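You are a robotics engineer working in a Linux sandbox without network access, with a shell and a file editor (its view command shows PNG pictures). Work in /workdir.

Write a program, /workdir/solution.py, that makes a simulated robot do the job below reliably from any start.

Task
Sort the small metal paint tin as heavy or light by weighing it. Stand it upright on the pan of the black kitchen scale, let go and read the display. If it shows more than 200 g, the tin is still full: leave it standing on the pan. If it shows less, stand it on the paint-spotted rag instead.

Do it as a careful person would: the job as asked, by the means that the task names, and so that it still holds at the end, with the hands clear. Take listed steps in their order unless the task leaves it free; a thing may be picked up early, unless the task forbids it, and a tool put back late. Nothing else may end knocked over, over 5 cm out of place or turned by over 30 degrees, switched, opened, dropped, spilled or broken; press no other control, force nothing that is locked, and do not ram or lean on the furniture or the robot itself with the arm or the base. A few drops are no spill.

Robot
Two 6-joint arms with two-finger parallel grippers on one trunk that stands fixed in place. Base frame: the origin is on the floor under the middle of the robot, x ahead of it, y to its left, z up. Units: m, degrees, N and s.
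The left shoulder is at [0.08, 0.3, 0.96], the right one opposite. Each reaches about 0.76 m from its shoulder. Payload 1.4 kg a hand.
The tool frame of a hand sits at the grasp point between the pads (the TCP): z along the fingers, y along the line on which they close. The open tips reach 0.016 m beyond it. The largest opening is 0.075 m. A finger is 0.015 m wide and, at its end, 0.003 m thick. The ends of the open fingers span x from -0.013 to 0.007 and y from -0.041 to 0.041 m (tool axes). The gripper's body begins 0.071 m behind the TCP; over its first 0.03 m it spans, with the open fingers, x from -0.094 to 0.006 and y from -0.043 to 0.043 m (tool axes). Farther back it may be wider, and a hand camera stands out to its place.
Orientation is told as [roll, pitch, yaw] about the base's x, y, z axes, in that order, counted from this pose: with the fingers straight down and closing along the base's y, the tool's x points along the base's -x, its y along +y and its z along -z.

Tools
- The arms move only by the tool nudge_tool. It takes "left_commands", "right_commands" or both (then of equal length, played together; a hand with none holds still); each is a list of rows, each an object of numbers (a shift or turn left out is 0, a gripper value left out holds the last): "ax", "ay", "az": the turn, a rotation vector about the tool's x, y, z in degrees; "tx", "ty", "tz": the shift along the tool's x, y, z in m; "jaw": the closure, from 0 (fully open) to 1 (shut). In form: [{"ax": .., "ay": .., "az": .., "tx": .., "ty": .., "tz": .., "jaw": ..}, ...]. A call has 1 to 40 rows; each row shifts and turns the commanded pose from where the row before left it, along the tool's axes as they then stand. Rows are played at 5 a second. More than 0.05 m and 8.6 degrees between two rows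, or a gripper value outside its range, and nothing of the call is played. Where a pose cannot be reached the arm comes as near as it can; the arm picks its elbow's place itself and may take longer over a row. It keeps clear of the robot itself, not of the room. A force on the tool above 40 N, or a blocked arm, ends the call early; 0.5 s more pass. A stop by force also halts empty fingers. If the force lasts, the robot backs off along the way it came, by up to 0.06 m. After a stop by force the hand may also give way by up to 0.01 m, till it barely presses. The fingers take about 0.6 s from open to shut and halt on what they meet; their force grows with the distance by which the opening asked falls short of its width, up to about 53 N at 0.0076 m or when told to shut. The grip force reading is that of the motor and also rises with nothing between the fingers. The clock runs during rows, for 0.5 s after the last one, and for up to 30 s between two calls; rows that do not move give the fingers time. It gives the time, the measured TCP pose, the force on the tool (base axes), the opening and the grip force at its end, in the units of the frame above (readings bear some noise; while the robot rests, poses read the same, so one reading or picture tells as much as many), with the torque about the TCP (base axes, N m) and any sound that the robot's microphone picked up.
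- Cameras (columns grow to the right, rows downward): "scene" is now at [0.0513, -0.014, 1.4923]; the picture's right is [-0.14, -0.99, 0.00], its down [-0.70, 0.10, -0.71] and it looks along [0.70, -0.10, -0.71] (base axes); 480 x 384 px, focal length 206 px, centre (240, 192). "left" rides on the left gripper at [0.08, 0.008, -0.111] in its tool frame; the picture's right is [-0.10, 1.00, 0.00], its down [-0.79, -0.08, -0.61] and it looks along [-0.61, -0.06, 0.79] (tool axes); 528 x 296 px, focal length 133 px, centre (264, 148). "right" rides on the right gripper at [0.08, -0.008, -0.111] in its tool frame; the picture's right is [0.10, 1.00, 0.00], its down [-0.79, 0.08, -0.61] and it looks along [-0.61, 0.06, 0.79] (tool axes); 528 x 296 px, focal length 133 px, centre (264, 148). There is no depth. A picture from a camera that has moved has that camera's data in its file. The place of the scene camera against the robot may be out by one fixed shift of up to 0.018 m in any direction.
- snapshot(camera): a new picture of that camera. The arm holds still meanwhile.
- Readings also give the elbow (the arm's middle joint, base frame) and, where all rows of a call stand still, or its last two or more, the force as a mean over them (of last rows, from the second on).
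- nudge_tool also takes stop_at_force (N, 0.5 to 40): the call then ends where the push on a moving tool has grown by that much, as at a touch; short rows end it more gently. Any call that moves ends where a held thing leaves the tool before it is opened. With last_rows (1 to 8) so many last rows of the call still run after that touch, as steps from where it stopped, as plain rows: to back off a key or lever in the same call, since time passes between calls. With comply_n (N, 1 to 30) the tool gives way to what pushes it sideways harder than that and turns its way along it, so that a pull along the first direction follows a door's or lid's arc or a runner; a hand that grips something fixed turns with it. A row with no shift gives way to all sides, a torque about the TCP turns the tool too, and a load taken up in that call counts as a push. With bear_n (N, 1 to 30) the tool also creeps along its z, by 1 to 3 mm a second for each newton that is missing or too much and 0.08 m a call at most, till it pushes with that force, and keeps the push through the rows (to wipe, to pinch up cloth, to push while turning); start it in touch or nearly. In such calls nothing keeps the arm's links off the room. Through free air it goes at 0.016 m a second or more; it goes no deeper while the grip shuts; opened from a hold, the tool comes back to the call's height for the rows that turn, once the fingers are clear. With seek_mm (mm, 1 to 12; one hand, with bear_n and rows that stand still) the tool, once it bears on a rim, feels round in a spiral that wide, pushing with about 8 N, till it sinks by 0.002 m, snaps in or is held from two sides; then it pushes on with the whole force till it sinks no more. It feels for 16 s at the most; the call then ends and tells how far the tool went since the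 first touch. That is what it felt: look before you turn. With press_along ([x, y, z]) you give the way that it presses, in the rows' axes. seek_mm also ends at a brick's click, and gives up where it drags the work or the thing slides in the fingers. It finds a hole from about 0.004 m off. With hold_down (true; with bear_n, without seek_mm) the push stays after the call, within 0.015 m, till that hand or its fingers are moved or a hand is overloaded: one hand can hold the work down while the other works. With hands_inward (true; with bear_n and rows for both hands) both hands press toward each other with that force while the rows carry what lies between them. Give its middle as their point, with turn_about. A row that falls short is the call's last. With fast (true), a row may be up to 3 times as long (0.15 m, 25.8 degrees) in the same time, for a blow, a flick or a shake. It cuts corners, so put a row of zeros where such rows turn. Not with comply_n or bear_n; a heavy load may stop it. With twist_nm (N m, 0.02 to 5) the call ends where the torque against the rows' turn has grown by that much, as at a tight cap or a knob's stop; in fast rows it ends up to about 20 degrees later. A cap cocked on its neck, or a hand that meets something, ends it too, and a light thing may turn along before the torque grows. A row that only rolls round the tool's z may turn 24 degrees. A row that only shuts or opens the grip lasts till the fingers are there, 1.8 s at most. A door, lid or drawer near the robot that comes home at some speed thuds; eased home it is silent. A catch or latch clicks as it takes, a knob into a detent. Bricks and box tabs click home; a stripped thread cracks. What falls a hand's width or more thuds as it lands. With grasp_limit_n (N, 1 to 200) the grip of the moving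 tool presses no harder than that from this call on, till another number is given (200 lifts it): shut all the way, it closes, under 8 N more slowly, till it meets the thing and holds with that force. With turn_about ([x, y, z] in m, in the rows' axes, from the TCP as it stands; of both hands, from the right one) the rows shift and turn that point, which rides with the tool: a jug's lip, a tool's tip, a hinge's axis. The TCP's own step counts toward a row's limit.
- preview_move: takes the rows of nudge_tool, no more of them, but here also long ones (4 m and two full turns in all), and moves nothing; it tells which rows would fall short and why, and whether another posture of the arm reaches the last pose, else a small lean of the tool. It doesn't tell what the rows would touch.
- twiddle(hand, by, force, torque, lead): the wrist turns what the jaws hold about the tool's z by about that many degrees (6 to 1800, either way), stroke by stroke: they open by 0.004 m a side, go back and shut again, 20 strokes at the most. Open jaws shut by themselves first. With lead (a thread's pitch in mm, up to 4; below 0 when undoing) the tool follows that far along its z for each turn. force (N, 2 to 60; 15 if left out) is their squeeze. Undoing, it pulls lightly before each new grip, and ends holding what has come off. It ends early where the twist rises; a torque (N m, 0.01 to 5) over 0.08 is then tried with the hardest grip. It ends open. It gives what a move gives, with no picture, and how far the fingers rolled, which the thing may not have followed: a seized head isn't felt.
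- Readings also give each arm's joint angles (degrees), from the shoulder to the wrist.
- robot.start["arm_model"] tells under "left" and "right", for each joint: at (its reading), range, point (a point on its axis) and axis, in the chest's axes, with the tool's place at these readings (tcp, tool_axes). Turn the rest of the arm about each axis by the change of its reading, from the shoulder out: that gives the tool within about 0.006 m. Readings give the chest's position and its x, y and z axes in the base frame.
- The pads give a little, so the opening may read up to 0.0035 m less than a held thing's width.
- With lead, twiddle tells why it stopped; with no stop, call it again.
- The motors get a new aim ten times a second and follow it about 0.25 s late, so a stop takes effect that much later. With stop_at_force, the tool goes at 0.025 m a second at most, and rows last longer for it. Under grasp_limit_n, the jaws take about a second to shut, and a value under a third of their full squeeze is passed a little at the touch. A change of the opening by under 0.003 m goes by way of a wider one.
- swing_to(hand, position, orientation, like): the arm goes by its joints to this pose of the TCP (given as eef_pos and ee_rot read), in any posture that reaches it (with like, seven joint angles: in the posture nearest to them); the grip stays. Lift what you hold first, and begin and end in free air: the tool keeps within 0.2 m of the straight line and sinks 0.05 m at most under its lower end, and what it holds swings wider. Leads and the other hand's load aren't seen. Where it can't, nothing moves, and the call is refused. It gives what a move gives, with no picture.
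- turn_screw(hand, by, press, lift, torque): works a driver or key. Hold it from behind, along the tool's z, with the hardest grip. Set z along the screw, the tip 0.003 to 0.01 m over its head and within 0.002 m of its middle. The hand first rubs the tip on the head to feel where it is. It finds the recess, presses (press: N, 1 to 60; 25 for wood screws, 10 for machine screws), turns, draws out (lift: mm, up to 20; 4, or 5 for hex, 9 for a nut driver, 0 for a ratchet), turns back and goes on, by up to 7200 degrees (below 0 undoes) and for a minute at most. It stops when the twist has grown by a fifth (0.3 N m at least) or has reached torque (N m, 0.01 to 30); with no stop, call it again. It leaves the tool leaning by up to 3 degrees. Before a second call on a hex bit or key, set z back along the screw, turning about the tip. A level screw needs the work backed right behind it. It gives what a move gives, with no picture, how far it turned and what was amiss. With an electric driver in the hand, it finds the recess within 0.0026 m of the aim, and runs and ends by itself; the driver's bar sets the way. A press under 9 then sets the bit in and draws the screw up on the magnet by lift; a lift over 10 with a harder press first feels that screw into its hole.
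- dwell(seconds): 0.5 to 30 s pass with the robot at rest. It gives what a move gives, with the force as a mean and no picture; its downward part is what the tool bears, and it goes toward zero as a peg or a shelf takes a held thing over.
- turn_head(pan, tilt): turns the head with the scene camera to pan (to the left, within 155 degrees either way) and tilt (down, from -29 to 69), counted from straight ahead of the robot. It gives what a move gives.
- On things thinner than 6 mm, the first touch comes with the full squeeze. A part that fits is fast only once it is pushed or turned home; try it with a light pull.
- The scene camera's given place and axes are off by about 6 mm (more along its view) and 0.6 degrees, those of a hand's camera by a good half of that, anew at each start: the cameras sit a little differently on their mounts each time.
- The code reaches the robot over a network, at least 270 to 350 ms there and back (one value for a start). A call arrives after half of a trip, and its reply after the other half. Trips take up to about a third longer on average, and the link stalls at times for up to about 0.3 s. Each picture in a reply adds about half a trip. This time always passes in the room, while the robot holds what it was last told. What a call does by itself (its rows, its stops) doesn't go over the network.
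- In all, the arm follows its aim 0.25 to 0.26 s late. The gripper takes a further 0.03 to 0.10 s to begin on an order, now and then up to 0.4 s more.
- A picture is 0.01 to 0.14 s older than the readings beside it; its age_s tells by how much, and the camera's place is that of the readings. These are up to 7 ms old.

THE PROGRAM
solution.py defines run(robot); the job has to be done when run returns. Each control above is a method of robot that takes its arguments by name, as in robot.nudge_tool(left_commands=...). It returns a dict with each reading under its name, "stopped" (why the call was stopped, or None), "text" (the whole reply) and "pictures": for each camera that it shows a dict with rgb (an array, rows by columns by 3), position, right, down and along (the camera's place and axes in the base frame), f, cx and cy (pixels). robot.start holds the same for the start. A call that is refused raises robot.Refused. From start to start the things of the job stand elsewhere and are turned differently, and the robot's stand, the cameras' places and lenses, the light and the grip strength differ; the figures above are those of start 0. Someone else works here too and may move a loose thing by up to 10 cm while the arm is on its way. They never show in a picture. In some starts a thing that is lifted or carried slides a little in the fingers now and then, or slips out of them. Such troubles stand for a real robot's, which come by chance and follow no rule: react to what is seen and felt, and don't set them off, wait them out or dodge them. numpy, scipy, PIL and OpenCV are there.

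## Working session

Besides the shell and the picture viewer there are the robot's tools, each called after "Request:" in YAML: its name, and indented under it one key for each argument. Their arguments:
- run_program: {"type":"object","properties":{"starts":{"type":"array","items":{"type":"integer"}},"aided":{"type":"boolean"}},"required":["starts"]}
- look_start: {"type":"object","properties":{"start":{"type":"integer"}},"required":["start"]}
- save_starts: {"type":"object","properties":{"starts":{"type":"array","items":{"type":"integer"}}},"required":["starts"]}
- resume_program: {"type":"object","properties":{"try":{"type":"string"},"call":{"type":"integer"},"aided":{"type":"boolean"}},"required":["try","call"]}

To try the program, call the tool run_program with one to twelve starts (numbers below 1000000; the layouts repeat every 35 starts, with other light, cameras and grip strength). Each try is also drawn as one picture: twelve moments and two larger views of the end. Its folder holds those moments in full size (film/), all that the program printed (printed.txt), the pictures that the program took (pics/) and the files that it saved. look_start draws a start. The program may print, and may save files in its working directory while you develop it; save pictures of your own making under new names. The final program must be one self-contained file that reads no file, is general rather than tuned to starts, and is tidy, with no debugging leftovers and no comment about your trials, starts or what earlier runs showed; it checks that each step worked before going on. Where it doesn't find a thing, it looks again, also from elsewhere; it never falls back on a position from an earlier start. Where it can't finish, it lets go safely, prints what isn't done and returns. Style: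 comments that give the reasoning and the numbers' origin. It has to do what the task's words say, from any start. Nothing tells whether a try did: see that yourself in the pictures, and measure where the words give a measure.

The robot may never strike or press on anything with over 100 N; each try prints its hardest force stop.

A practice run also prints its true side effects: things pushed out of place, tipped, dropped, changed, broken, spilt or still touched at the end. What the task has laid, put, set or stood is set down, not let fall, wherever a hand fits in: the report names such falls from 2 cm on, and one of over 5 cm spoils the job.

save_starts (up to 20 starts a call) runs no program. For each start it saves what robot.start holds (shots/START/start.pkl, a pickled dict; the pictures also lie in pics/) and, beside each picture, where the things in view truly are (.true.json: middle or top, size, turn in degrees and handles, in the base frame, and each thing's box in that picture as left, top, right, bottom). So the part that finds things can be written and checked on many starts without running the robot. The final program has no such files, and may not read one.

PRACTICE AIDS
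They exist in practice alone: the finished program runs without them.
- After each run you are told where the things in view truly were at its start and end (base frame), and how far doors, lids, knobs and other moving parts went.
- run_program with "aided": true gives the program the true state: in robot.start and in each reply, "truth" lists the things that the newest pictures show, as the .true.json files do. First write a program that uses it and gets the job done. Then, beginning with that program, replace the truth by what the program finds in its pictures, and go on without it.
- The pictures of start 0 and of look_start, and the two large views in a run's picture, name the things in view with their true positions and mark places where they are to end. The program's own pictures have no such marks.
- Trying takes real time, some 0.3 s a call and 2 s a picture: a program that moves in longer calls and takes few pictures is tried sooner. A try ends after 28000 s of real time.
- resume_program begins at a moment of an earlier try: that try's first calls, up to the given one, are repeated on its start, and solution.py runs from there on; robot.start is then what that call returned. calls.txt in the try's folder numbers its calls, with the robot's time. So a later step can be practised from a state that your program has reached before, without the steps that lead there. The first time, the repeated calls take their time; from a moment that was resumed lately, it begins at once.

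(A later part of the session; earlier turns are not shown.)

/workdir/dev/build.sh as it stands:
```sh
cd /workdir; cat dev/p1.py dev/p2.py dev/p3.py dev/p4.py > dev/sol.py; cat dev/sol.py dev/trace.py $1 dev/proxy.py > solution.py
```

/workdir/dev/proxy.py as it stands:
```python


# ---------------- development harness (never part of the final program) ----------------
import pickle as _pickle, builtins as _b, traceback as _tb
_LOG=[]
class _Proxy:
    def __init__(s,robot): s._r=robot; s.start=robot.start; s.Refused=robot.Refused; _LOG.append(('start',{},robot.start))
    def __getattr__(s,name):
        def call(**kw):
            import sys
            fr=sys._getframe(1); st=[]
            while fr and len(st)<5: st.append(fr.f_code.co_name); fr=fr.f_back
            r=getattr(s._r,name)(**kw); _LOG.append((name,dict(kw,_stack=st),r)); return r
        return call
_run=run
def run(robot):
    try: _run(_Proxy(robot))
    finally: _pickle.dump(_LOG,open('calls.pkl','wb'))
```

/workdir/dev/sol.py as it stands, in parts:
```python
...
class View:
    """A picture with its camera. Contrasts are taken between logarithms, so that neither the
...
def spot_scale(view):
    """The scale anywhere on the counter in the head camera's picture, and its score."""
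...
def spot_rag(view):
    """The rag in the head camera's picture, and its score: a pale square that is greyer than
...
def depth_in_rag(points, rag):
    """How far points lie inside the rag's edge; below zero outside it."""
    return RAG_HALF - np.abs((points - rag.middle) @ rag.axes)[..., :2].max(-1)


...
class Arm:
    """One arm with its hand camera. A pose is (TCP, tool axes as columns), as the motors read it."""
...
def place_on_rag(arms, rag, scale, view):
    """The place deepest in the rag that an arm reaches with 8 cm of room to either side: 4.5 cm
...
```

View /workdir/v1.png

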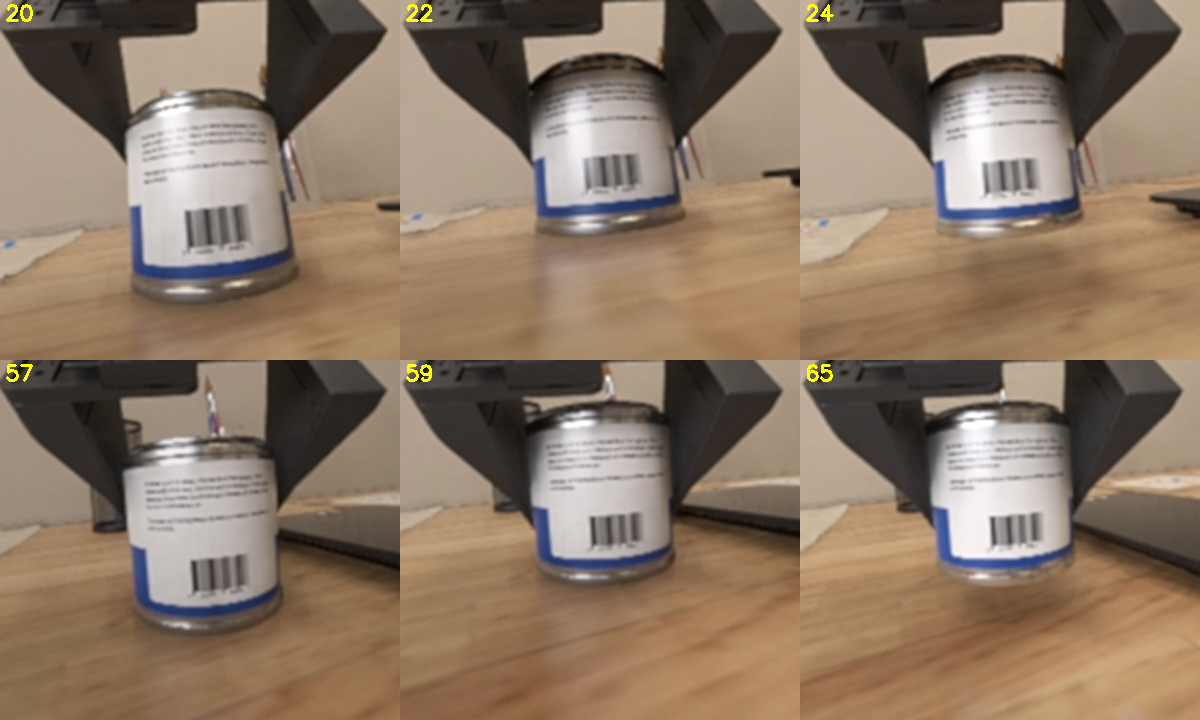

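```bash
cd /workdir && cat > dev/t30.py <<'EOF'
import glob,re,numpy as np,pickle
out=[]
for d in sorted(glob.glob('runs/01[5-9]_*')+glob.glob('runs/02*')):
    try: N=open(d+'/notes.txt').read().splitlines()
    except: continue
    nums=lambda l:[float(x) for x in re.findall(r'-?\d+\.?\d*',l)]
    for a,b in zip(N,N[1:]):
        if a.split()[2]=='take' and b.split()[2]=='take' and ' w ' in b and ' w ' not in a:
            out.append((d[5:],a.split()[3],np.round(np.subtract(nums(b)[2:5],nums(a)[2:5]),1),nums(a)[4]))
z=np.array([o[2][2] for o in out]); print(len(z),np.percentile(z,[0,5,25,50,75,95,100]))
for o in out:
    if abs(o[2][2])>3: print(o)
L=pickle.load(open('runs/023_start122/calls.pkl','rb'))
for i in list(range(9,26))+list(range(54,62)):
    n,kw,r=L[i]
    if n=='nudge_tool': print(i,kw['_stack'][1:3],r['left_eef_pos'],r['left_ee_rot'],r['left_joint angles'],r['left_wrist_force'],r['left_wrist_torque'],r['left_grip_width'])
EOF
python3 dev/t30.py
```

```text
89 [-1.   -0.6  -0.1   0.    0.3   0.76 20.6 ]
('023_start122', 'l', array([12.8, -0.3, 20.6]), -60.5)
('023_start122', 'l', array([ 9.9, -0.5, 15.1]), -47.6)
9 ['command', 'move'] [0.6813, 0.1839, 0.9537] [2.2, -59.4, -12.1] [10.9, 42.6, 0.0, 70.4, 7.6, 91.2, -0.6] [-0.6, -0.1, 2.3] [-0.05, 0.06, 0.01] 0.0752
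11 ['command', 'move'] [0.6923, 0.1863, 0.9064] [-1.6, -59.9, -8.9] [10.0, 47.7, 0.0, 72.8, -0.4, 89.3, 0.6] [-0.2, -1.5, 1.4] [0.02, 0.05, 0.01] 0.0752
13 ['command', 'move'] [0.7321, 0.1759, 0.912] [-1.2, -59.7, -9.4] [10.3, 59.3, 0.0, 49.9, 11.1, 89.6, 0.5] [-6.8, 1.8, -0.2] [-0.01, 0.0, 0.01] 0.0752
15 ['command', 'move'] [0.7329, 0.1742, 0.9123] [-0.6, -60.1, -10.1] [10.5, 59.4, 0.0, 49.9, 10.7, 89.7, 0.2] [-2.7, 0.1, 1.0] [0.01, 0.06, 0.03] 0.0752
17 ['command', 'move'] [0.7322, 0.1709, 0.9124] [-0.6, -60.1, -10.4] [10.8, 59.3, 0.0, 49.9, 10.7, 89.8, 0.2] [0.8, 1.1, 1.7] [0.0, 0.05, -0.02] 0.0752
19 ['command', 'move'] [0.7573, 0.1662, 0.903] [-0.6, -60.0, -10.3] [10.8, 73.4, 0.0, 24.5, 22.1, 89.9, 0.3] [9.8, -0.9, 0.1] [0.0, 0.17, -0.01] 0.0752
21 ['grip', 'take'] [0.7581, 0.1662, 0.9027] [-0.6, -60.5, -10.2] [10.8, 72.8, 0.0, 26.1, 20.6, 89.9, 0.3] [-0.1, 0.8, -0.5] [-0.02, -0.05, -0.03] 0.0716
23 ['command', 'move'] [0.7402, 0.1695, 0.9262] [-0.8, -57.5, -10.3] [10.7, 67.2, 0.0, 29.7, 25.7, 89.6, 0.2] [2.0, -0.3, -4.6] [0.02, -0.02, 0.06] 0.0712
25 ['command', 'move'] [0.7506, 0.1674, 0.9532] [-0.4, -62.0, -10.3] [10.9, 67.1, 0.0, 27.0, 23.9, 90.0, 0.2] [9.2, -1.5, -2.4] [0.01, 0.08, -0.04] 0.0712
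54 ['command', 'move'] [0.6581, 0.1322, 0.9096] [-1.1, -44.8, -14.8] [15.5, 53.1, 0.0, 52.4, 29.8, 89.4, 0.5] [-6.9, 1.0, -0.2] [0.0, -0.03, 0.01] 0.0743
56 ['command', 'move'] [0.6878, 0.1229, 0.8973] [-1.0, -44.6, -14.9] [15.6, 69.2, 0.0, 24.2, 42.1, 89.5, 0.5] [9.0, -2.0, 1.0] [0.01, 0.1, 0.02] 0.0743
58 ['grip', 'take'] [0.6845, 0.1235, 0.8964] [-0.9, -44.2, -15.0] [15.6, 67.4, 0.0, 27.7, 40.7, 89.5, 0.5] [-10.4, 3.1, 0.0] [-0.08, -0.06, 0.01] 0.0712
60 ['command', 'move'] [0.6668, 0.1282, 0.9299] [-1.1, -42.1, -15.0] [15.6, 64.3, 0.0, 24.9, 48.7, 89.3, 0.4] [8.7, -2.0, -3.8] [0.05, 0.05, 0.05] 0.0712
```

```bash
cd /workdir && cat dev/x3.py; cat > dev/t31.py <<'EOF'
import sys,pickle,glob,numpy as np,time
sys.path.insert(0,'dev')
from sol import *
class R: pass
for d in sorted(glob.glob('runs/02[23]_*'),key=lambda s:int(s.split('start')[1])):
    L=pickle.load(open(d+'/calls.pkl','rb'))
    r=R(); r.start=L[0][2]
    arms=[Arm(r,s) for s in('right','left')]
    p=[x[2]['pictures']['scene'] for x in L if x[0]=='snapshot' and x[1]['camera']=='scene'][-1]
    v=View(p); scale,_=spot_scale(v); rag,s=spot_rag(v)
    try:
        spot=place_on_rag(arms,rag,scale,v); res=(spot[:2].round(3),round(float(depth_in_rag(spot,rag)),3))
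    except Trouble as t: res=t
    print(d[5:],int(d.split('start')[1])%35,'rag',rag.middle[:2].round(3),round(s,2),'scale',scale.top[:2].round(2),res)
EOF
python3 dev/t31.py
```

```text
LIMIT_G=330
022_start105 0 rag [0.877 0.382] 0.57 scale [ 0.56 -0.07] (array([0.766, 0.271]), 0.038)
023_start106 1 rag [0.859 0.297] 0.54 scale [ 0.55 -0.15] (array([0.76 , 0.186]), 0.04)
022_start107 2 rag [0.875 0.394] 0.54 scale [ 0.61 -0.06] no place on the rag is within reach
023_start108 3 rag [0.942 0.36 ] 0.45 scale [ 0.73 -0.13] no place on the rag is within reach
022_start109 4 rag [0.895 0.354] 0.55 scale [ 0.67 -0.18] no place on the rag is within reach
023_start110 5 rag [0.895 0.409] 0.55 scale [ 0.6  -0.05] (array([0.766, 0.28 ]), 0.02)
022_start111 6 rag [0.892 0.322] 0.49 scale [ 0.68 -0.22] no place on the rag is within reach
023_start112 7 rag [0.894 0.426] 0.56 scale [ 0.56 -0.03] (array([0.765, 0.291]), 0.017)
022_start113 8 rag [0.854 0.434] 0.46 scale [ 0.65 -0.08] no place on the rag is within reach
023_start114 9 rag [0.913 0.364] 0.57 scale [ 0.69 -0.15] no place on the rag is within reach
022_start115 10 rag [0.876 0.322] 0.52 scale [ 0.58 -0.13] (array([0.759, 0.205]), 0.031)
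023_start116 11 rag [0.876 0.401] 0.55 scale [0.66 0.  ] (array([0.759, 0.272]), 0.022)
022_start117 12 rag [0.882 0.346] 0.55 scale [ 0.59 -0.11] (array([0.765, 0.229]), 0.032)
023_start118 13 rag [0.891 0.341] 0.52 scale [ 0.67 -0.2 ] no place on the rag is within reach
022_start119 14 rag [0.947 0.376] 0.52 scale [ 0.63 -0.08] no place on the rag is within reach
023_start120 15 rag [0.882 0.574] 0.44 scale [0.68 0.04] no place on the rag is within reach
022_start121 16 rag [0.869 0.42 ] 0.49 scale [ 0.56 -0.03] (array([0.764, 0.315]), 0.045)
023_start122 17 rag [0.945 0.412] 0.46 scale [ 0.68 -0.05] no place on the rag is within reach
022_start123 18 rag [0.893 0.324] 0.48 scale [ 0.67 -0.2 ] no place on the rag is within reach
023_start124 19 rag [0.855 0.361] 0.49 scale [ 0.64 -0.05] (array([0.756, 0.262]), 0.05)
022_start125 20 rag [0.892 0.398] 0.5 scale [ 0.59 -0.06] (array([0.769, 0.275]), 0.026)
023_start126 21 rag [0.893 0.321] 0.54 scale [ 0.62 -0.14] (array([0.758, 0.186]), 0.013)
022_start127 22 rag [0.879 0.418] 0.5 scale [ 0.65 -0.09] (array([0.756, 0.289]), 0.022)
023_start128 23 rag [0.882 0.362] 0.43 scale [ 0.67 -0.06] (array([0.765, 0.245]), 0.03)
```

```bash
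cd /workdir && sh dev/build.sh dev/x3.py && grep -n "^LIMIT_G" solution.py
```

```text
14:LIMIT_G = 200                   # from the task: more than this is a full tin
1020:LIMIT_G=330
```

Request:
run_program:
  starts: [0,16,19,3]
  aided: true

```text
start 0: the program ran to its end; ended at 161 s after 80 calls; force stops 0; side effects: none; picture: runs/024_start0/film.png
truly, at the start (base frame, m): small enamel tin middle [0.535, 0.139, 0.905], turned -119.0 degrees; kitchen scale pan top [0.584, -0.09, 0.888], turned -90.0 degrees; paint palette middle [0.546, 0.25, 0.875], turned 0.0 degrees; kitchen scale tare button middle [0.48, -0.145, 0.889], slid to -0.0 (shut 0.0, open 0.002); measuring jug middle [0.546, 0.43, 0.942], turned 90.0 degrees; lid middle [0.535, 0.139, 0.943], turned -119.0 degrees; painted sheet middle [0.63, -0.41, 0.87], its own corners [[0.696, -0.52, 0.87], [0.711, -0.31, 0.871], [0.564, -0.3, 0.87], [0.549, -0.51, 0.87]], 100% lying open; kitchen scale middle [0.566, -0.09, 0.879], turned -90.0 degrees; left cupboard door middle [0.509, 0.349, 0.491], turned to 0.0 degrees (shut 0.0, open 108.0); top drawer middle [0.694, -0.57, 0.744], slid to 0.0 (shut 0.0, open 0.445)
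truly, at the end (base frame, m): small enamel tin middle [0.587, -0.088, 0.923], turned -140.0 degrees; kitchen scale pan top [0.584, -0.09, 0.888], turned -90.0 degrees; paint palette middle [0.546, 0.25, 0.875], turned 0.0 degrees; kitchen scale tare button middle [0.48, -0.145, 0.889], slid to -0.0 (shut 0.0, open 0.002); measuring jug middle [0.546, 0.43, 0.942], turned 90.0 degrees; lid middle [0.587, -0.088, 0.961], turned -140.0 degrees; kitchen scale middle [0.566, -0.09, 0.879], turned -90.0 degrees; painted sheet middle [0.63, -0.41, 0.87], its own corners [[0.696, -0.52, 0.87], [0.711, -0.31, 0.871], [0.564, -0.3, 0.87], [0.549, -0.51, 0.87]], 100% lying open
truly, parts that move: kitchen scale tare button slides from 0 (shut) to 2 (open) mm: -0 at the start, -0 to -0 on the way, -0 at the end; left cupboard door turns from 0 (shut) to 108 (open) degrees: 0 at the start, 0 to 0 on the way, 0 at the end; top drawer slides from 0 (shut) to 445 (open) mm: 0 at the start, 0 to 0 on the way, 0 at the end
The display shows 314 g.
Looking again: the way is longer than it looked
Looking again: no place on the rag is within reach
Looking again: no place on the rag is within reach
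Looking again: no place on the rag is within reach
Looking again: no place on the rag is within reach
Looking again: no place on the rag is within reach
Looking again: no place on the rag is within reach
Looking again: no place on the rag is within reach
Looking again: no place on the rag is within reach
Looking again: no place on the rag is within reach
Not done: the tin weighs 314 g but is not seen standing where it belongs.

start 16: the program ran to its end; ended at 161 s after 89 calls; force stops 0; side effects: none; picture: runs/024_start16/film.png
truly, at the start (base frame, m): small enamel tin middle [0.6, 0.11, 0.905], turned -110.0 degrees; kitchen scale pan top [0.589, -0.04, 0.888], turned -90.0 degrees; paint palette middle [0.551, 0.3, 0.875], turned 0.0 degrees; kitchen scale tare button middle [0.485, -0.095, 0.889], slid to -0.0 (shut 0.0, open 0.002); painted sheet middle [0.63, -0.36, 0.87], its own corners [[0.696, -0.47, 0.87], [0.711, -0.26, 0.871], [0.564, -0.25, 0.87], [0.549, -0.46, 0.87]], 100% lying open; measuring jug middle [0.551, 0.48, 0.942], turned 90.0 degrees; lid middle [0.6, 0.11, 0.943], turned -110.0 degrees; kitchen scale middle [0.571, -0.04, 0.879], turned -90.0 degrees; top drawer middle [0.694, -0.52, 0.744], slid to 0.0 (shut 0.0, open 0.445); left cupboard door middle [0.509, 0.399, 0.491], turned to 0.0 degrees (shut 0.0, open 108.0)
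truly, at the end (base frame, m): small enamel tin middle [0.772, 0.292, 0.907], turned -93.0 degrees; kitchen scale pan top [0.589, -0.04, 0.888], turned -90.0 degrees; paint palette middle [0.551, 0.3, 0.875], turned 0.0 degrees; kitchen scale tare button middle [0.485, -0.095, 0.889], slid to -0.0 (shut 0.0, open 0.002); measuring jug middle [0.551, 0.48, 0.942], turned 90.0 degrees; painted sheet middle [0.63, -0.36, 0.87], its own corners [[0.696, -0.47, 0.87], [0.711, -0.26, 0.871], [0.564, -0.25, 0.87], [0.549, -0.46, 0.87]], 100% lying open; kitchen scale middle [0.571, -0.04, 0.879], turned -90.0 degrees; lid middle [0.773, 0.292, 0.945], turned -93.0 degrees
truly, parts that move: kitchen scale tare button slides from 0 (shut) to 2 (open) mm: -0 at the start, -0 to -0 on the way, -0 at the end; top drawer slides from 0 (shut) to 445 (open) mm: 0 at the start, 0 to 0 on the way, 0 at the end; left cupboard door turns from 0 (shut) to 108 (open) degrees: 0 at the start, 0 to 0 on the way, 0 at the end; right cupboard door turns from 0 (shut) to 108 (open) degrees: 0 at the start, 0 to 0 on the way, 0 at the end
The display shows 314 g.
Done: the tin is light and stands on the rag.

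start 19: the program ran to its end; ended at 163 s after 90 calls; force stops 0; side effects: none; picture: runs/024_start19/film.png
truly, at the start (base frame, m): small enamel tin middle [0.624, 0.105, 0.905], turned -18.0 degrees; kitchen scale pan top [0.688, -0.039, 0.888], turned -90.0 degrees; paint palette middle [0.65, 0.301, 0.875], turned 0.0 degrees; painted sheet middle [0.63, -0.41, 0.87], its own corners [[0.696, -0.52, 0.87], [0.711, -0.31, 0.871], [0.564, -0.3, 0.87], [0.549, -0.51, 0.87]], 100% lying open; kitchen scale tare button middle [0.584, -0.094, 0.889], slid to -0.0 (shut 0.0, open 0.002); lid middle [0.624, 0.105, 0.943], turned -18.0 degrees; measuring jug middle [0.65, 0.482, 0.942], turned 90.0 degrees; kitchen scale middle [0.67, -0.039, 0.879], turned -90.0 degrees; left cupboard door middle [0.509, 0.349, 0.491], turned to 0.0 degrees (shut 0.0, open 108.0); top drawer middle [0.694, -0.57, 0.744], slid to 0.0 (shut 0.0, open 0.445)
truly, at the end (base frame, m): small enamel tin middle [0.758, 0.237, 0.907], turned 6.0 degrees; kitchen scale pan top [0.688, -0.039, 0.888], turned -90.0 degrees; paint palette middle [0.65, 0.301, 0.875], turned 0.0 degrees; painted sheet middle [0.63, -0.41, 0.87], its own corners [[0.696, -0.52, 0.87], [0.711, -0.31, 0.871], [0.564, -0.3, 0.87], [0.549, -0.51, 0.87]], 100% lying open; measuring jug middle [0.65, 0.482, 0.942], turned 90.0 degrees; lid middle [0.757, 0.236, 0.944], turned 6.0 degrees; kitchen scale middle [0.67, -0.039, 0.879], turned -90.0 degrees
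truly, parts that move: kitchen scale tare button slides from 0 (shut) to 2 (open) mm: -0 at the start, -0 to -0 on the way, -0 at the end; left cupboard door turns from 0 (shut) to 108 (open) degrees: 0 at the start, 0 to 0 on the way, 0 at the end; top drawer slides from 0 (shut) to 445 (open) mm: 0 at the start, 0 to 0 on the way, 0 at the end
The display shows 314 g.
Done: the tin is light and stands on the rag.

start 3: the program ran to its end; ended at 238 s after 122 calls; force stops 0; side effects: none; picture: runs/024_start3/film.png
truly, at the start (base frame, m): small enamel tin middle [0.698, 0.101, 0.905], turned 97.0 degrees; kitchen scale pan top [0.738, -0.128, 0.888], turned -90.0 degrees; kitchen scale tare button middle [0.634, -0.183, 0.889], slid to -0.0 (shut 0.0, open 0.002); painted sheet middle [0.68, -0.41, 0.87], its own corners [[0.746, -0.52, 0.87], [0.761, -0.31, 0.871], [0.614, -0.3, 0.87], [0.599, -0.51, 0.87]], 100% lying open; paint palette middle [0.7, 0.212, 0.875], turned 0.0 degrees; measuring jug middle [0.7, 0.393, 0.942], turned 90.0 degrees; lid middle [0.698, 0.101, 0.943], turned 97.0 degrees; kitchen scale middle [0.72, -0.128, 0.879], turned -90.0 degrees; left cupboard door middle [0.559, 0.349, 0.491], turned to 0.0 degrees (shut 0.0, open 108.0)
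truly, at the end (base frame, m): small enamel tin middle [0.728, -0.127, 0.923], turned 76.0 degrees; kitchen scale pan top [0.738, -0.128, 0.888], turned -90.0 degrees; kitchen scale tare button middle [0.634, -0.183, 0.889], slid to -0.0 (shut 0.0, open 0.002); measuring jug middle [0.7, 0.393, 0.942], turned 90.0 degrees; painted sheet middle [0.68, -0.41, 0.87], its own corners [[0.746, -0.52, 0.87], [0.761, -0.31, 0.871], [0.614, -0.3, 0.87], [0.599, -0.51, 0.87]], 100% lying open; paint palette middle [0.7, 0.212, 0.875], turned 0.0 degrees; lid middle [0.728, -0.127, 0.961], turned 76.0 degrees; kitchen scale middle [0.72, -0.128, 0.879], turned -90.0 degrees
truly, parts that move: kitchen scale tare button slides from 0 (shut) to 2 (open) mm: -0 at the start, -0 to -0 on the way, -0 at the end; left cupboard door turns from 0 (shut) to 108 (open) degrees: 0 at the start, 0 to 0 on the way, 0 at the end; right cupboard door turns from 0 (shut) to 108 (open) degrees: 0 at the start, 0 to 0 on the way, 0 at the end
Looking again: stopped in row 9 (right hand): the held thing left the tool; the commanded pose is now the measured one
The display shows 314 g.
Looking again: no place on the rag is within reach
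Looking again: no place on the rag is within reach
Looking again: no place on the rag is within reach
Looking again: no place on the rag is within reach
Looking again: no place on the rag is within reach
Looking again: no place on the rag is within reach
Looking again: no place on the rag is within reach
Looking again: no place on the rag is within reach
Not done: the tin weighs 314 g but is not seen standing where it belongs.
```

View /workdir/runs/024_start16/film.png

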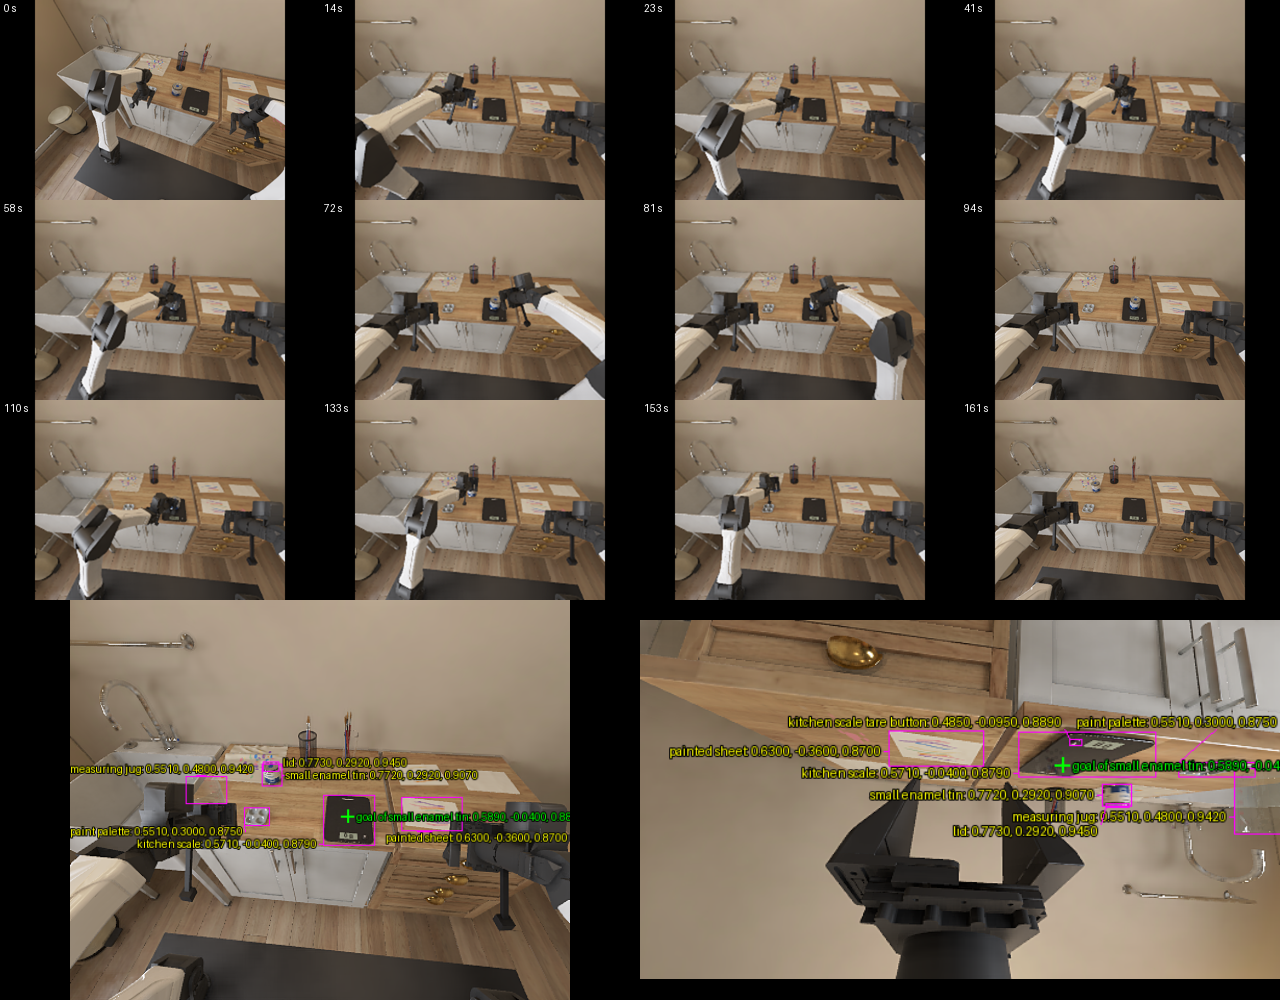

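```bash
cd /workdir && tail -32 runs/024_start0/notes.txt | head -14 | cut -c1-110; grep -n "TAKEN\|rag" runs/024_start16/notes.txt runs/024_start19/notes.txt | cut -c1-120
```

```text
 55  96.0 HEAD scale 0.94 [560.  -95.5]
 55  96.0 HEAD tin 4.18 [0.5 3.5] [3. 2.]
 56  96.0 HEAD rag 0.53 [879.9 358.9]
 59 106.3 appro l [ 154.9   10.  -129. ] [-4.6 -4.6] 5.38  T [587 -88 923] 0
 60 106.3 HEAD tin 2.95 [2.2 1.9] [3. 2.]
 63 115.0 HEAD scale 0.94 [560.  -95.5]
 63 115.0 HEAD tin 4.12 [0.7 3.4] [3. 2.]
 64 115.0 HEAD rag 0.53 [880.4 359. ]
 65 115.0 HEAD scale 0.94 [560.  -95.5]
 65 115.0 HEAD tin 4.15 [1.2 3.4] [3. 2.]
 66 115.0 HEAD rag 0.53 [880.3 358.9]
 67 115.0 HEAD scale 0.94 [560.  -95.6]
 67 115.0 HEAD tin 4.14 [0.6 3.6] [3. 2.]
 68 115.0 HEAD rag 0.53 [880.  358.9]
runs/024_start16/notes.txt:10: 18  31.7 TAKEN left 48 [-3.  11.5 -7.7]
runs/024_start16/notes.txt:27: 51  90.7 HEAD rag 0.54 [899.6 418.9]
runs/024_start16/notes.txt:36: 67 121.1 TAKEN left 69 [-1.1 12.2 -7. ]
runs/024_start16/notes.txt:46: 89 158.1 HEAD rag 0.58 [898.9 416.2]
runs/024_start19/notes.txt:10: 18  31.9 TAKEN left 66 [-0.1 -9.1 -1.2]
runs/024_start19/notes.txt:27: 51  91.8 HEAD rag 0.48 [888.5 383.8]
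runs/024_start19/notes.txt:35: 65 119.4 TAKEN left 66 [-1.5 -8.8  1. ]
runs/024_start19/notes.txt:46: 90 159.4 HEAD rag 0.48 [887.7 382.9]
```

```bash
cd /workdir && sh dev/build.sh && cp dev/sol.py solution.py && grep -n "^LIMIT_G\|open(\|pickle\|truth\|_LOG" solution.py; python3 -c "import ast;ast.parse(open('solution.py').read())"; wc -l solution.py; tail -22 solution.py; md5sum solution.py
```

```text
14:LIMIT_G = 200                   # from the task: more than this is a full tin
982 solution.py

    def sort(self):
        for _ in range(ROUNDS):
            try:
                if self.step():
                    print("Done: the tin is", "full and stands on the pan." if self.grams > LIMIT_G
                          else "light and stands on the rag.")
                    return
            except (Trouble, self.robot.Refused) as trouble:
                print("Looking again:", trouble)
        print("Not done: the tin", "is not weighed." if self.grams is None
              else f"weighs {self.grams} g but is not seen standing where it belongs.")
        try:
            self.let_go()
            for arm in self.arms:
                self.park(arm)
        except (Trouble, self.robot.Refused) as trouble:
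            print("The hands may not be clear:", trouble)


def run(robot):
    Job(robot).sort()
72282e15245a1b371a9904ee242f12a1  solution.py
```

Request:
run_program:
  starts: [25,26,27,28,29,30,31,32,33,34]
  aided: false

```text
start 25: the program ran to its end; ended at 166 s after 89 calls; force stops 0; side effects: none; picture: runs/025_start25/film.png
truly, at the start (base frame, m): small enamel tin middle [0.656, 0.115, 0.905], turned -9.0 degrees; kitchen scale pan top [0.688, -0.081, 0.888], turned -90.0 degrees; kitchen scale tare button middle [0.584, -0.136, 0.889], slid to -0.0 (shut 0.0, open 0.002); paint palette middle [0.65, 0.259, 0.875], turned 0.0 degrees; painted sheet middle [0.63, -0.46, 0.87], its own corners [[0.696, -0.57, 0.87], [0.711, -0.36, 0.871], [0.564, -0.35, 0.87], [0.549, -0.56, 0.87]], 100% lying open; measuring jug middle [0.65, 0.439, 0.942], turned 90.0 degrees; lid middle [0.656, 0.115, 0.943], turned -9.0 degrees; kitchen scale middle [0.67, -0.081, 0.879], turned -90.0 degrees; left cupboard door middle [0.509, 0.299, 0.491], turned to 0.0 degrees (shut 0.0, open 108.0)
truly, at the end (base frame, m): small enamel tin middle [0.681, -0.078, 0.923], turned -31.0 degrees; kitchen scale pan top [0.688, -0.081, 0.888], turned -90.0 degrees; kitchen scale tare button middle [0.584, -0.136, 0.889], slid to -0.0 (shut 0.0, open 0.002); measuring jug middle [0.65, 0.439, 0.942], turned 90.0 degrees; paint palette middle [0.65, 0.259, 0.875], turned 0.0 degrees; painted sheet middle [0.63, -0.46, 0.87], its own corners [[0.696, -0.57, 0.87], [0.711, -0.36, 0.871], [0.564, -0.35, 0.87], [0.549, -0.56, 0.87]], 100% lying open; lid middle [0.681, -0.078, 0.961], turned -31.0 degrees; kitchen scale middle [0.67, -0.081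, 0.879], turned -90.0 degrees
truly, parts that move: kitchen scale tare button slides from 0 (shut) to 2 (open) mm: -0 at the start, -0 to -0 on the way, -0 at the end; left cupboard door turns from 0 (shut) to 108 (open) degrees: 0 at the start, 0 to 0 on the way, 0 at the end
The display shows 314 g.
Done: the tin is full and stands on the pan.

start 26: the program ran to its end; ended at 113 s after 60 calls; force stops 0; side effects: none; picture: runs/025_start26/film.png
truly, at the start (base frame, m): small enamel tin middle [0.521, 0.208, 0.905], turned 151.0 degrees; kitchen scale pan top [0.688, 0.012, 0.888], turned -90.0 degrees; lid middle [0.521, 0.208, 0.943], turned 151.0 degrees; painted sheet middle [0.63, -0.36, 0.87], its own corners [[0.696, -0.47, 0.87], [0.711, -0.26, 0.871], [0.564, -0.25, 0.87], [0.549, -0.46, 0.87]], 100% lying open; paint palette middle [0.65, 0.352, 0.875], turned 0.0 degrees; kitchen scale tare button middle [0.584, -0.043, 0.889], slid to -0.0 (shut 0.0, open 0.002); measuring jug middle [0.65, 0.533, 0.942], turned 90.0 degrees; kitchen scale middle [0.67, 0.012, 0.879], turned -90.0 degrees; top drawer middle [0.694, -0.52, 0.744], slid to 0.0 (shut 0.0, open 0.445); left cupboard door middle [0.509, 0.399, 0.491], turned to 0.0 degrees (shut 0.0, open 108.0)
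truly, at the end (base frame, m): small enamel tin middle [0.679, 0.001, 0.923], turned 130.0 degrees; kitchen scale pan top [0.688, 0.012, 0.888], turned -90.0 degrees; painted sheet middle [0.63, -0.36, 0.87], its own corners [[0.696, -0.47, 0.87], [0.711, -0.26, 0.871], [0.564, -0.25, 0.87], [0.549, -0.46, 0.87]], 100% lying open; paint palette middle [0.65, 0.352, 0.875], turned 0.0 degrees; kitchen scale tare button middle [0.584, -0.043, 0.889], slid to -0.0 (shut 0.0, open 0.002); measuring jug middle [0.65, 0.533, 0.942], turned 90.0 degrees
truly, parts that move: kitchen scale tare button slides from 0 (shut) to 2 (open) mm: -0 at the start, -0 to -0 on the way, -0 at the end; top drawer slides from 0 (shut) to 445 (open) mm: 0 at the start, 0 to 0 on the way, 0 at the end; left cupboard door turns from 0 (shut) to 108 (open) degrees: 0 at the start, 0 to 0 on the way, 0 at the end
The display shows 314 g.
Done: the tin is full and stands on the pan.

start 27: the program ran to its end; ended at 94 s after 51 calls; force stops 0; side effects: none; picture: runs/025_start27/film.png
truly, at the start (base frame, m): small enamel tin middle [0.645, 0.067, 0.905], turned 62.0 degrees; kitchen scale pan top [0.647, -0.09, 0.888], turned -90.0 degrees; kitchen scale tare button middle [0.543, -0.145, 0.889], slid to -0.0 (shut 0.0, open 0.002); paint palette middle [0.609, 0.25, 0.875], turned 0.0 degrees; measuring jug middle [0.609, 0.43, 0.942], turned 90.0 degrees; painted sheet middle [0.68, -0.41, 0.87], its own corners [[0.746, -0.52, 0.87], [0.761, -0.31, 0.871], [0.614, -0.3, 0.87], [0.599, -0.51, 0.87]], 100% lying open; kitchen scale middle [0.629, -0.09, 0.879], turned -90.0 degrees; lid middle [0.645, 0.067, 0.943], turned 62.0 degrees; left cupboard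 door middle [0.559, 0.349, 0.491], turned to 0.0 degrees (shut 0.0, open 108.0)
truly, at the end (base frame, m): small enamel tin middle [0.637, -0.081, 0.923], turned 50.0 degrees; kitchen scale pan top [0.647, -0.09, 0.888], turned -90.0 degrees; kitchen scale tare button middle [0.543, -0.145, 0.889], slid to -0.0 (shut 0.0, open 0.002); measuring jug middle [0.609, 0.43, 0.942], turned 90.0 degrees; paint palette middle [0.609, 0.25, 0.875], turned 0.0 degrees; lid middle [0.637, -0.081, 0.961], turned 50.0 degrees; kitchen scale middle [0.629, -0.09, 0.879], turned -90.0 degrees; painted sheet middle [0.68, -0.41, 0.87], its own corners [[0.746, -0.52, 0.87], [0.761, -0.31, 0.871], [0.614, -0.3, 0.87], [0.599, -0.51, 0.87]], 100% lying open
truly, parts that move: kitchen scale tare button slides from 0 (shut) to 2 (open) mm: -0 at the start, -0 to -0 on the way, -0 at the end; left cupboard door turns from 0 (shut) to 108 (open) degrees: 0 at the start, 0 to 0 on the way, 0 at the end
The display shows 314 g.
Done: the tin is full and stands on the pan.

start 28: the program ran to its end; ended at 128 s after 74 calls; force stops 0; side effects: none; picture: runs/025_start28/film.png
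truly, at the start (base frame, m): small enamel tin middle [0.606, 0.036, 0.905], turned 30.0 degrees; kitchen scale pan top [0.688, -0.183, 0.888], turned -90.0 degrees; painted sheet middle [0.63, -0.41, 0.87], its own corners [[0.696, -0.52, 0.87], [0.711, -0.31, 0.871], [0.564, -0.3, 0.87], [0.549, -0.51, 0.87]], 100% lying open; measuring jug middle [0.65, 0.337, 0.942], turned 90.0 degrees; paint palette middle [0.65, 0.157, 0.875], turned 0.0 degrees; kitchen scale middle [0.67, -0.183, 0.879], turned -90.0 degrees; lid middle [0.606, 0.036, 0.943], turned 30.0 degrees; left cupboard door middle [0.509, 0.349, 0.491], turned to 0.0 degrees (shut 0.0, open 108.0); top drawer middle [0.694, -0.57, 0.744], slid to 0.0 (shut 0.0, open 0.445)
truly, at the end (base frame, m): small enamel tin middle [0.693, -0.177, 0.923], turned 7.0 degrees; kitchen scale pan top [0.688, -0.183, 0.888], turned -90.0 degrees; measuring jug middle [0.65, 0.337, 0.942], turned 90.0 degrees; painted sheet middle [0.63, -0.41, 0.87], its own corners [[0.696, -0.52, 0.87], [0.711, -0.31, 0.871], [0.564, -0.3, 0.87], [0.549, -0.51, 0.87]], 100% lying open; paint palette middle [0.65, 0.157, 0.875], turned 0.0 degrees; kitchen scale middle [0.67, -0.183, 0.879], turned -90.0 degrees; lid middle [0.693, -0.177, 0.961], turned 7.0 degrees
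truly, parts that move: left cupboard door turns from 0 (shut) to 108 (open) degrees: 0 at the start, 0 to 0 on the way, 0 at the end; top drawer slides from 0 (shut) to 445 (open) mm: 0 at the start, 0 to 0 on the way, 0 at the end; right cupboard door turns from 0 (shut) to 108 (open) degrees: 0 at the start, 0 to 0 on the way, 0 at the end; kitchen scale tare button slides from 0 (shut) to 2 (open) mm: -0 at the start, -0 to -0 on the way, -0 at the end
The display shows 314 g.
Done: the tin is full and stands on the pan.

start 29: the program ran to its end; ended at 94 s after 53 calls; force stops 0; side effects: none; picture: runs/025_start29/film.png
truly, at the start (base frame, m): small enamel tin middle [0.514, 0.085, 0.905], turned 66.0 degrees; kitchen scale pan top [0.594, -0.14, 0.888], turned -90.0 degrees; measuring jug middle [0.556, 0.38, 0.942], turned 90.0 degrees; paint palette middle [0.556, 0.2, 0.875], turned 0.0 degrees; kitchen scale middle [0.576, -0.14, 0.879], turned -90.0 degrees; lid middle [0.514, 0.085, 0.943], turned 66.0 degrees; painted sheet middle [0.63, -0.46, 0.87], its own corners [[0.696, -0.57, 0.87], [0.711, -0.36, 0.871], [0.564, -0.35, 0.87], [0.549, -0.56, 0.87]], 100% lying open; left cupboard door middle [0.509, 0.299, 0.491], turned to 0.0 degrees (shut 0.0, open 108.0)
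truly, at the end (base frame, m): small enamel tin middle [0.595, -0.131, 0.923], turned 44.0 degrees; kitchen scale pan top [0.594, -0.14, 0.888], turned -90.0 degrees; kitchen scale tare button middle [0.49, -0.195, 0.889], slid to -0.0 (shut 0.0, open 0.002); measuring jug middle [0.556, 0.38, 0.942], turned 90.0 degrees; paint palette middle [0.556, 0.2, 0.875], turned 0.0 degrees; lid middle [0.595, -0.131, 0.961], turned 44.0 degrees; kitchen scale middle [0.576, -0.14, 0.879], turned -90.0 degrees; painted sheet middle [0.63, -0.46, 0.87], its own corners [[0.696, -0.57, 0.87], [0.711, -0.36, 0.871], [0.564, -0.35, 0.87], [0.549, -0.56, 0.87]], 100% lying open
truly, parts that move: left cupboard door turns from 0 (shut) to 108 (open) degrees: 0 at the start, 0 to 0 on the way, 0 at the end; kitchen scale tare button slides from 0 (shut) to 2 (open) mm: -0 at the start, -0 to -0 on the way, -0 at the end
The display shows 314 g.
Done: the tin is full and stands on the pan.

start 30: the program ran to its end; ended at 98 s after 55 calls; force stops 0; side effects: none; picture: runs/025_start30/film.png
truly, at the start (base frame, m): small enamel tin middle [0.593, 0.101, 0.905], turned 122.0 degrees; kitchen scale pan top [0.577, -0.09, 0.888], turned -90.0 degrees; paint palette middle [0.539, 0.25, 0.875], turned 0.0 degrees; kitchen scale tare button middle [0.473, -0.145, 0.889], slid to -0.0 (shut 0.0, open 0.002); measuring jug middle [0.539, 0.43, 0.942], turned 90.0 degrees; painted sheet middle [0.63, -0.41, 0.87], its own corners [[0.696, -0.52, 0.87], [0.711, -0.31, 0.871], [0.564, -0.3, 0.87], [0.549, -0.51, 0.87]], 100% lying open; kitchen scale middle [0.559, -0.09, 0.879], turned -90.0 degrees; lid middle [0.593, 0.101, 0.943], turned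 122.0 degrees; left cupboard door middle [0.509, 0.349, 0.491], turned to 0.0 degrees (shut 0.0, open 108.0); top drawer middle [0.694, -0.57, 0.744], slid to 0.0 (shut 0.0, open 0.445)
truly, at the end (base frame, m): small enamel tin middle [0.582, -0.083, 0.923], turned 106.0 degrees; kitchen scale pan top [0.577, -0.09, 0.888], turned -90.0 degrees; measuring jug middle [0.539, 0.43, 0.942], turned 90.0 degrees; paint palette middle [0.539, 0.25, 0.875], turned 0.0 degrees; kitchen scale tare button middle [0.473, -0.145, 0.889], slid to -0.0 (shut 0.0, open 0.002); lid middle [0.582, -0.083, 0.961], turned 106.0 degrees; kitchen scale middle [0.559, -0.09, 0.879], turned -90.0 degrees; painted sheet middle [0.63, -0.41, 0.87], its own corners [[0.696, -0.52, 0.87], [0.711, -0.31, 0.871], [0.564, -0.3, 0.87], [0.549, -0.51, 0.87]], 100% lying open
truly, parts that move: kitchen scale tare button slides from 0 (shut) to 2 (open) mm: -0 at the start, -0 to -0 on the way, -0 at the end; left cupboard door turns from 0 (shut) to 108 (open) degrees: 0 at the start, 0 to 0 on the way, 0 at the end; top drawer slides from 0 (shut) to 445 (open) mm: 0 at the start, 0 to 0 on the way, 0 at the end
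The display shows 314 g.
Done: the tin is full and stands on the pan.

start 31: the program ran to its end; ended at 163 s after 89 calls; force stops 0; side effects: none; picture: runs/025_start31/film.png
truly, at the start (base frame, m): small enamel tin middle [0.691, -0.005, 0.905], turned 29.0 degrees; kitchen scale pan top [0.688, -0.195, 0.888], turned -90.0 degrees; measuring jug middle [0.65, 0.326, 0.942], turned 90.0 degrees; painted sheet middle [0.63, -0.46, 0.87], its own corners [[0.696, -0.57, 0.87], [0.711, -0.36, 0.871], [0.564, -0.35, 0.87], [0.549, -0.56, 0.87]], 100% lying open; kitchen scale middle [0.67, -0.195, 0.879], turned -90.0 degrees; paint palette middle [0.65, 0.145, 0.875], turned 0.0 degrees; left cupboard door middle [0.509, 0.299, 0.491], turned to 0.0 degrees (shut 0.0, open 108.0); lid middle [0.691, -0.005, 0.943], turned 29.0 degrees
truly, at the end (base frame, m): small enamel tin middle [0.689, -0.193, 0.923], turned 3.0 degrees; kitchen scale pan top [0.688, -0.195, 0.888], turned -90.0 degrees; kitchen scale tare button middle [0.584, -0.25, 0.889], slid to -0.0 (shut 0.0, open 0.002); measuring jug middle [0.65, 0.326, 0.942], turned 90.0 degrees; painted sheet middle [0.63, -0.46, 0.87], its own corners [[0.696, -0.57, 0.87], [0.711, -0.36, 0.871], [0.564, -0.35, 0.87], [0.549, -0.56, 0.87]], 100% lying open; lid middle [0.689, -0.193, 0.961], turned 3.0 degrees; kitchen scale middle [0.67, -0.195, 0.879], turned -90.0 degrees; paint palette middle [0.65, 0.145, 0.875], turned 0.0 degrees
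truly, parts that move: left cupboard door turns from 0 (shut) to 108 (open) degrees: 0 at the start, 0 to 0 on the way, 0 at the end; kitchen scale tare button slides from 0 (shut) to 2 (open) mm: -0 at the start, -0 to -0 on the way, -0 at the end; right cupboard door turns from 0 (shut) to 108 (open) degrees: 0 at the start, 0 to 0 on the way, 0 at the end
The display shows 314 g.
Done: the tin is full and stands on the pan.

start 32: the program ran to its end; ended at 102 s after 57 calls; force stops 0; side effects: none; picture: runs/025_start32/film.png
truly, at the start (base frame, m): small enamel tin middle [0.541, 0.116, 0.905], turned -57.0 degrees; kitchen scale pan top [0.658, -0.09, 0.888], turned -90.0 degrees; kitchen scale tare button middle [0.554, -0.145, 0.889], slid to -0.0 (shut 0.0, open 0.002); paint palette middle [0.62, 0.25, 0.875], turned 0.0 degrees; lid middle [0.541, 0.116, 0.943], turned -57.0 degrees; measuring jug middle [0.62, 0.43, 0.942], turned 90.0 degrees; painted sheet middle [0.63, -0.41, 0.87], its own corners [[0.696, -0.52, 0.87], [0.711, -0.31, 0.871], [0.564, -0.3, 0.87], [0.549, -0.51, 0.87]], 100% lying open; kitchen scale middle [0.64, -0.09, 0.879], turned -90.0 degrees; left cupboard door middle [0.509, 0.349, 0.491], turned to 0.0 degrees (shut 0.0, open 108.0); top drawer middle [0.694, -0.57, 0.744], slid to 0.0 (shut 0.0, open 0.445)
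truly, at the end (base frame, m): small enamel tin middle [0.654, -0.088, 0.923], turned -79.0 degrees; kitchen scale pan top [0.658, -0.09, 0.888], turned -90.0 degrees; kitchen scale tare button middle [0.554, -0.145, 0.889], slid to -0.0 (shut 0.0, open 0.002); measuring jug middle [0.62, 0.43, 0.942], turned 90.0 degrees; paint palette middle [0.62, 0.25, 0.875], turned 0.0 degrees; painted sheet middle [0.63, -0.41, 0.87], its own corners [[0.696, -0.52, 0.87], [0.711, -0.31, 0.871], [0.564, -0.3, 0.87], [0.549, -0.51, 0.87]], 100% lying open; lid middle [0.654, -0.088, 0.961], turned -79.0 degrees; kitchen scale middle [0.64, -0.09, 0.879], turned -90.0 degrees
truly, parts that move: kitchen scale tare button slides from 0 (shut) to 2 (open) mm: -0 at the start, -0 to -0 on the way, -0 at the end; left cupboard door turns from 0 (shut) to 108 (open) degrees: 0 at the start, 0 to 0 on the way, 0 at the end; top drawer slides from 0 (shut) to 445 (open) mm: 0 at the start, 0 to 0 on the way, 0 at the end; right cupboard door turns from 0 (shut) to 108 (open) degrees: 0 at the start, 0 to 0 on the way, 0 at the end
The display shows 314 g.
Done: the tin is full and stands on the pan.

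start 33: the program ran to its end; ended at 107 s after 56 calls; force stops 0; side effects: none; picture: runs/025_start33/film.png
truly, at the start (base frame, m): small enamel tin middle [0.673, 0.122, 0.905], turned 170.0 degrees; kitchen scale pan top [0.636, -0.09, 0.888], turned -90.0 degrees; kitchen scale tare button middle [0.532, -0.145, 0.889], slid to -0.0 (shut 0.0, open 0.002); paint palette middle [0.598, 0.25, 0.875], turned 0.0 degrees; measuring jug middle [0.598, 0.43, 0.942], turned 90.0 degrees; painted sheet middle [0.63, -0.41, 0.87], its own corners [[0.696, -0.52, 0.87], [0.711, -0.31, 0.871], [0.564, -0.3, 0.87], [0.549, -0.51, 0.87]], 100% lying open; kitchen scale middle [0.618, -0.09, 0.879], turned -90.0 degrees; lid middle [0.673, 0.122, 0.943], turned 170.0 degrees; left cupboard door middle [0.509, 0.349, 0.491], turned to 0.0 degrees (shut 0.0, open 108.0); top drawer middle [0.694, -0.57, 0.744], slid to 0.0 (shut 0.0, open 0.445)
truly, at the end (base frame, m): small enamel tin middle [0.625, -0.085, 0.923], turned 155.0 degrees; kitchen scale pan top [0.636, -0.09, 0.888], turned -90.0 degrees; kitchen scale tare button middle [0.532, -0.145, 0.889], slid to -0.0 (shut 0.0, open 0.002); measuring jug middle [0.598, 0.43, 0.942], turned 90.0 degrees; paint palette middle [0.598, 0.25, 0.875], turned 0.0 degrees; painted sheet middle [0.63, -0.41, 0.87], its own corners [[0.696, -0.52, 0.87], [0.711, -0.31, 0.871], [0.564, -0.3, 0.87], [0.549, -0.51, 0.87]], 100% lying open; lid middle [0.625, -0.085, 0.961], turned 155.0 degrees; kitchen scale middle [0.618, -0.09, 0.879], turned -90.0 degrees
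truly, parts that move: kitchen scale tare button slides from 0 (shut) to 2 (open) mm: -0 at the start, -0 to -0 on the way, -0 at the end; left cupboard door turns from 0 (shut) to 108 (open) degrees: 0 at the start, 0 to 0 on the way, 0 at the end; top drawer slides from 0 (shut) to 445 (open) mm: 0 at the start, 0 to 0 on the way, 0 at the end
The display shows 314 g.
Done: the tin is full and stands on the pan.

start 34: the program ran to its end; ended at 110 s after 62 calls; force stops 0; side effects: none; picture: runs/025_start34/film.png
truly, at the start (base frame, m): small enamel tin middle [0.644, 0.011, 0.905], turned 10.0 degrees; kitchen scale pan top [0.688, -0.201, 0.888], turned -90.0 degrees; kitchen scale tare button middle [0.584, -0.256, 0.889], slid to -0.0 (shut 0.0, open 0.002); measuring jug middle [0.65, 0.32, 0.942], turned 90.0 degrees; painted sheet middle [0.63, -0.46, 0.87], its own corners [[0.696, -0.57, 0.87], [0.711, -0.36, 0.871], [0.564, -0.35, 0.87], [0.549, -0.56, 0.87]], 100% lying open; kitchen scale middle [0.67, -0.201, 0.879], turned -90.0 degrees; paint palette middle [0.65, 0.139, 0.875], turned 0.0 degrees; lid middle [0.644, 0.011, 0.943], turned 10.0 degrees; left cupboard door middle [0.509, 0.299, 0.491], turned to 0.0 degrees (shut 0.0, open 108.0)
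truly, at the end (base frame, m): small enamel tin middle [0.685, -0.203, 0.923], turned -7.0 degrees; kitchen scale pan top [0.688, -0.201, 0.888], turned -90.0 degrees; kitchen scale tare button middle [0.584, -0.256, 0.889], slid to -0.0 (shut 0.0, open 0.002); measuring jug middle [0.65, 0.32, 0.942], turned 90.0 degrees; lid middle [0.685, -0.203, 0.961], turned -7.0 degrees; painted sheet middle [0.63, -0.46, 0.87], its own corners [[0.696, -0.57, 0.87], [0.711, -0.36, 0.871], [0.564, -0.35, 0.87], [0.549, -0.56, 0.87]], 100% lying open; kitchen scale middle [0.67, -0.201, 0.879], turned -90.0 degrees; paint palette middle [0.65, 0.139, 0.875], turned 0.0 degrees
truly, parts that move: kitchen scale tare button slides from 0 (shut) to 2 (open) mm: -0 at the start, -0 to -0 on the way, -0 at the end; left cupboard door turns from 0 (shut) to 108 (open) degrees: 0 at the start, 0 to 0 on the way, 0 at the end; right cupboard door turns from 0 (shut) to 108 (open) degrees: 0 at the start, 0 to 0 on the way, 0 at the end
The display shows 314 g.
Done: the tin is full and stands on the pan.
```

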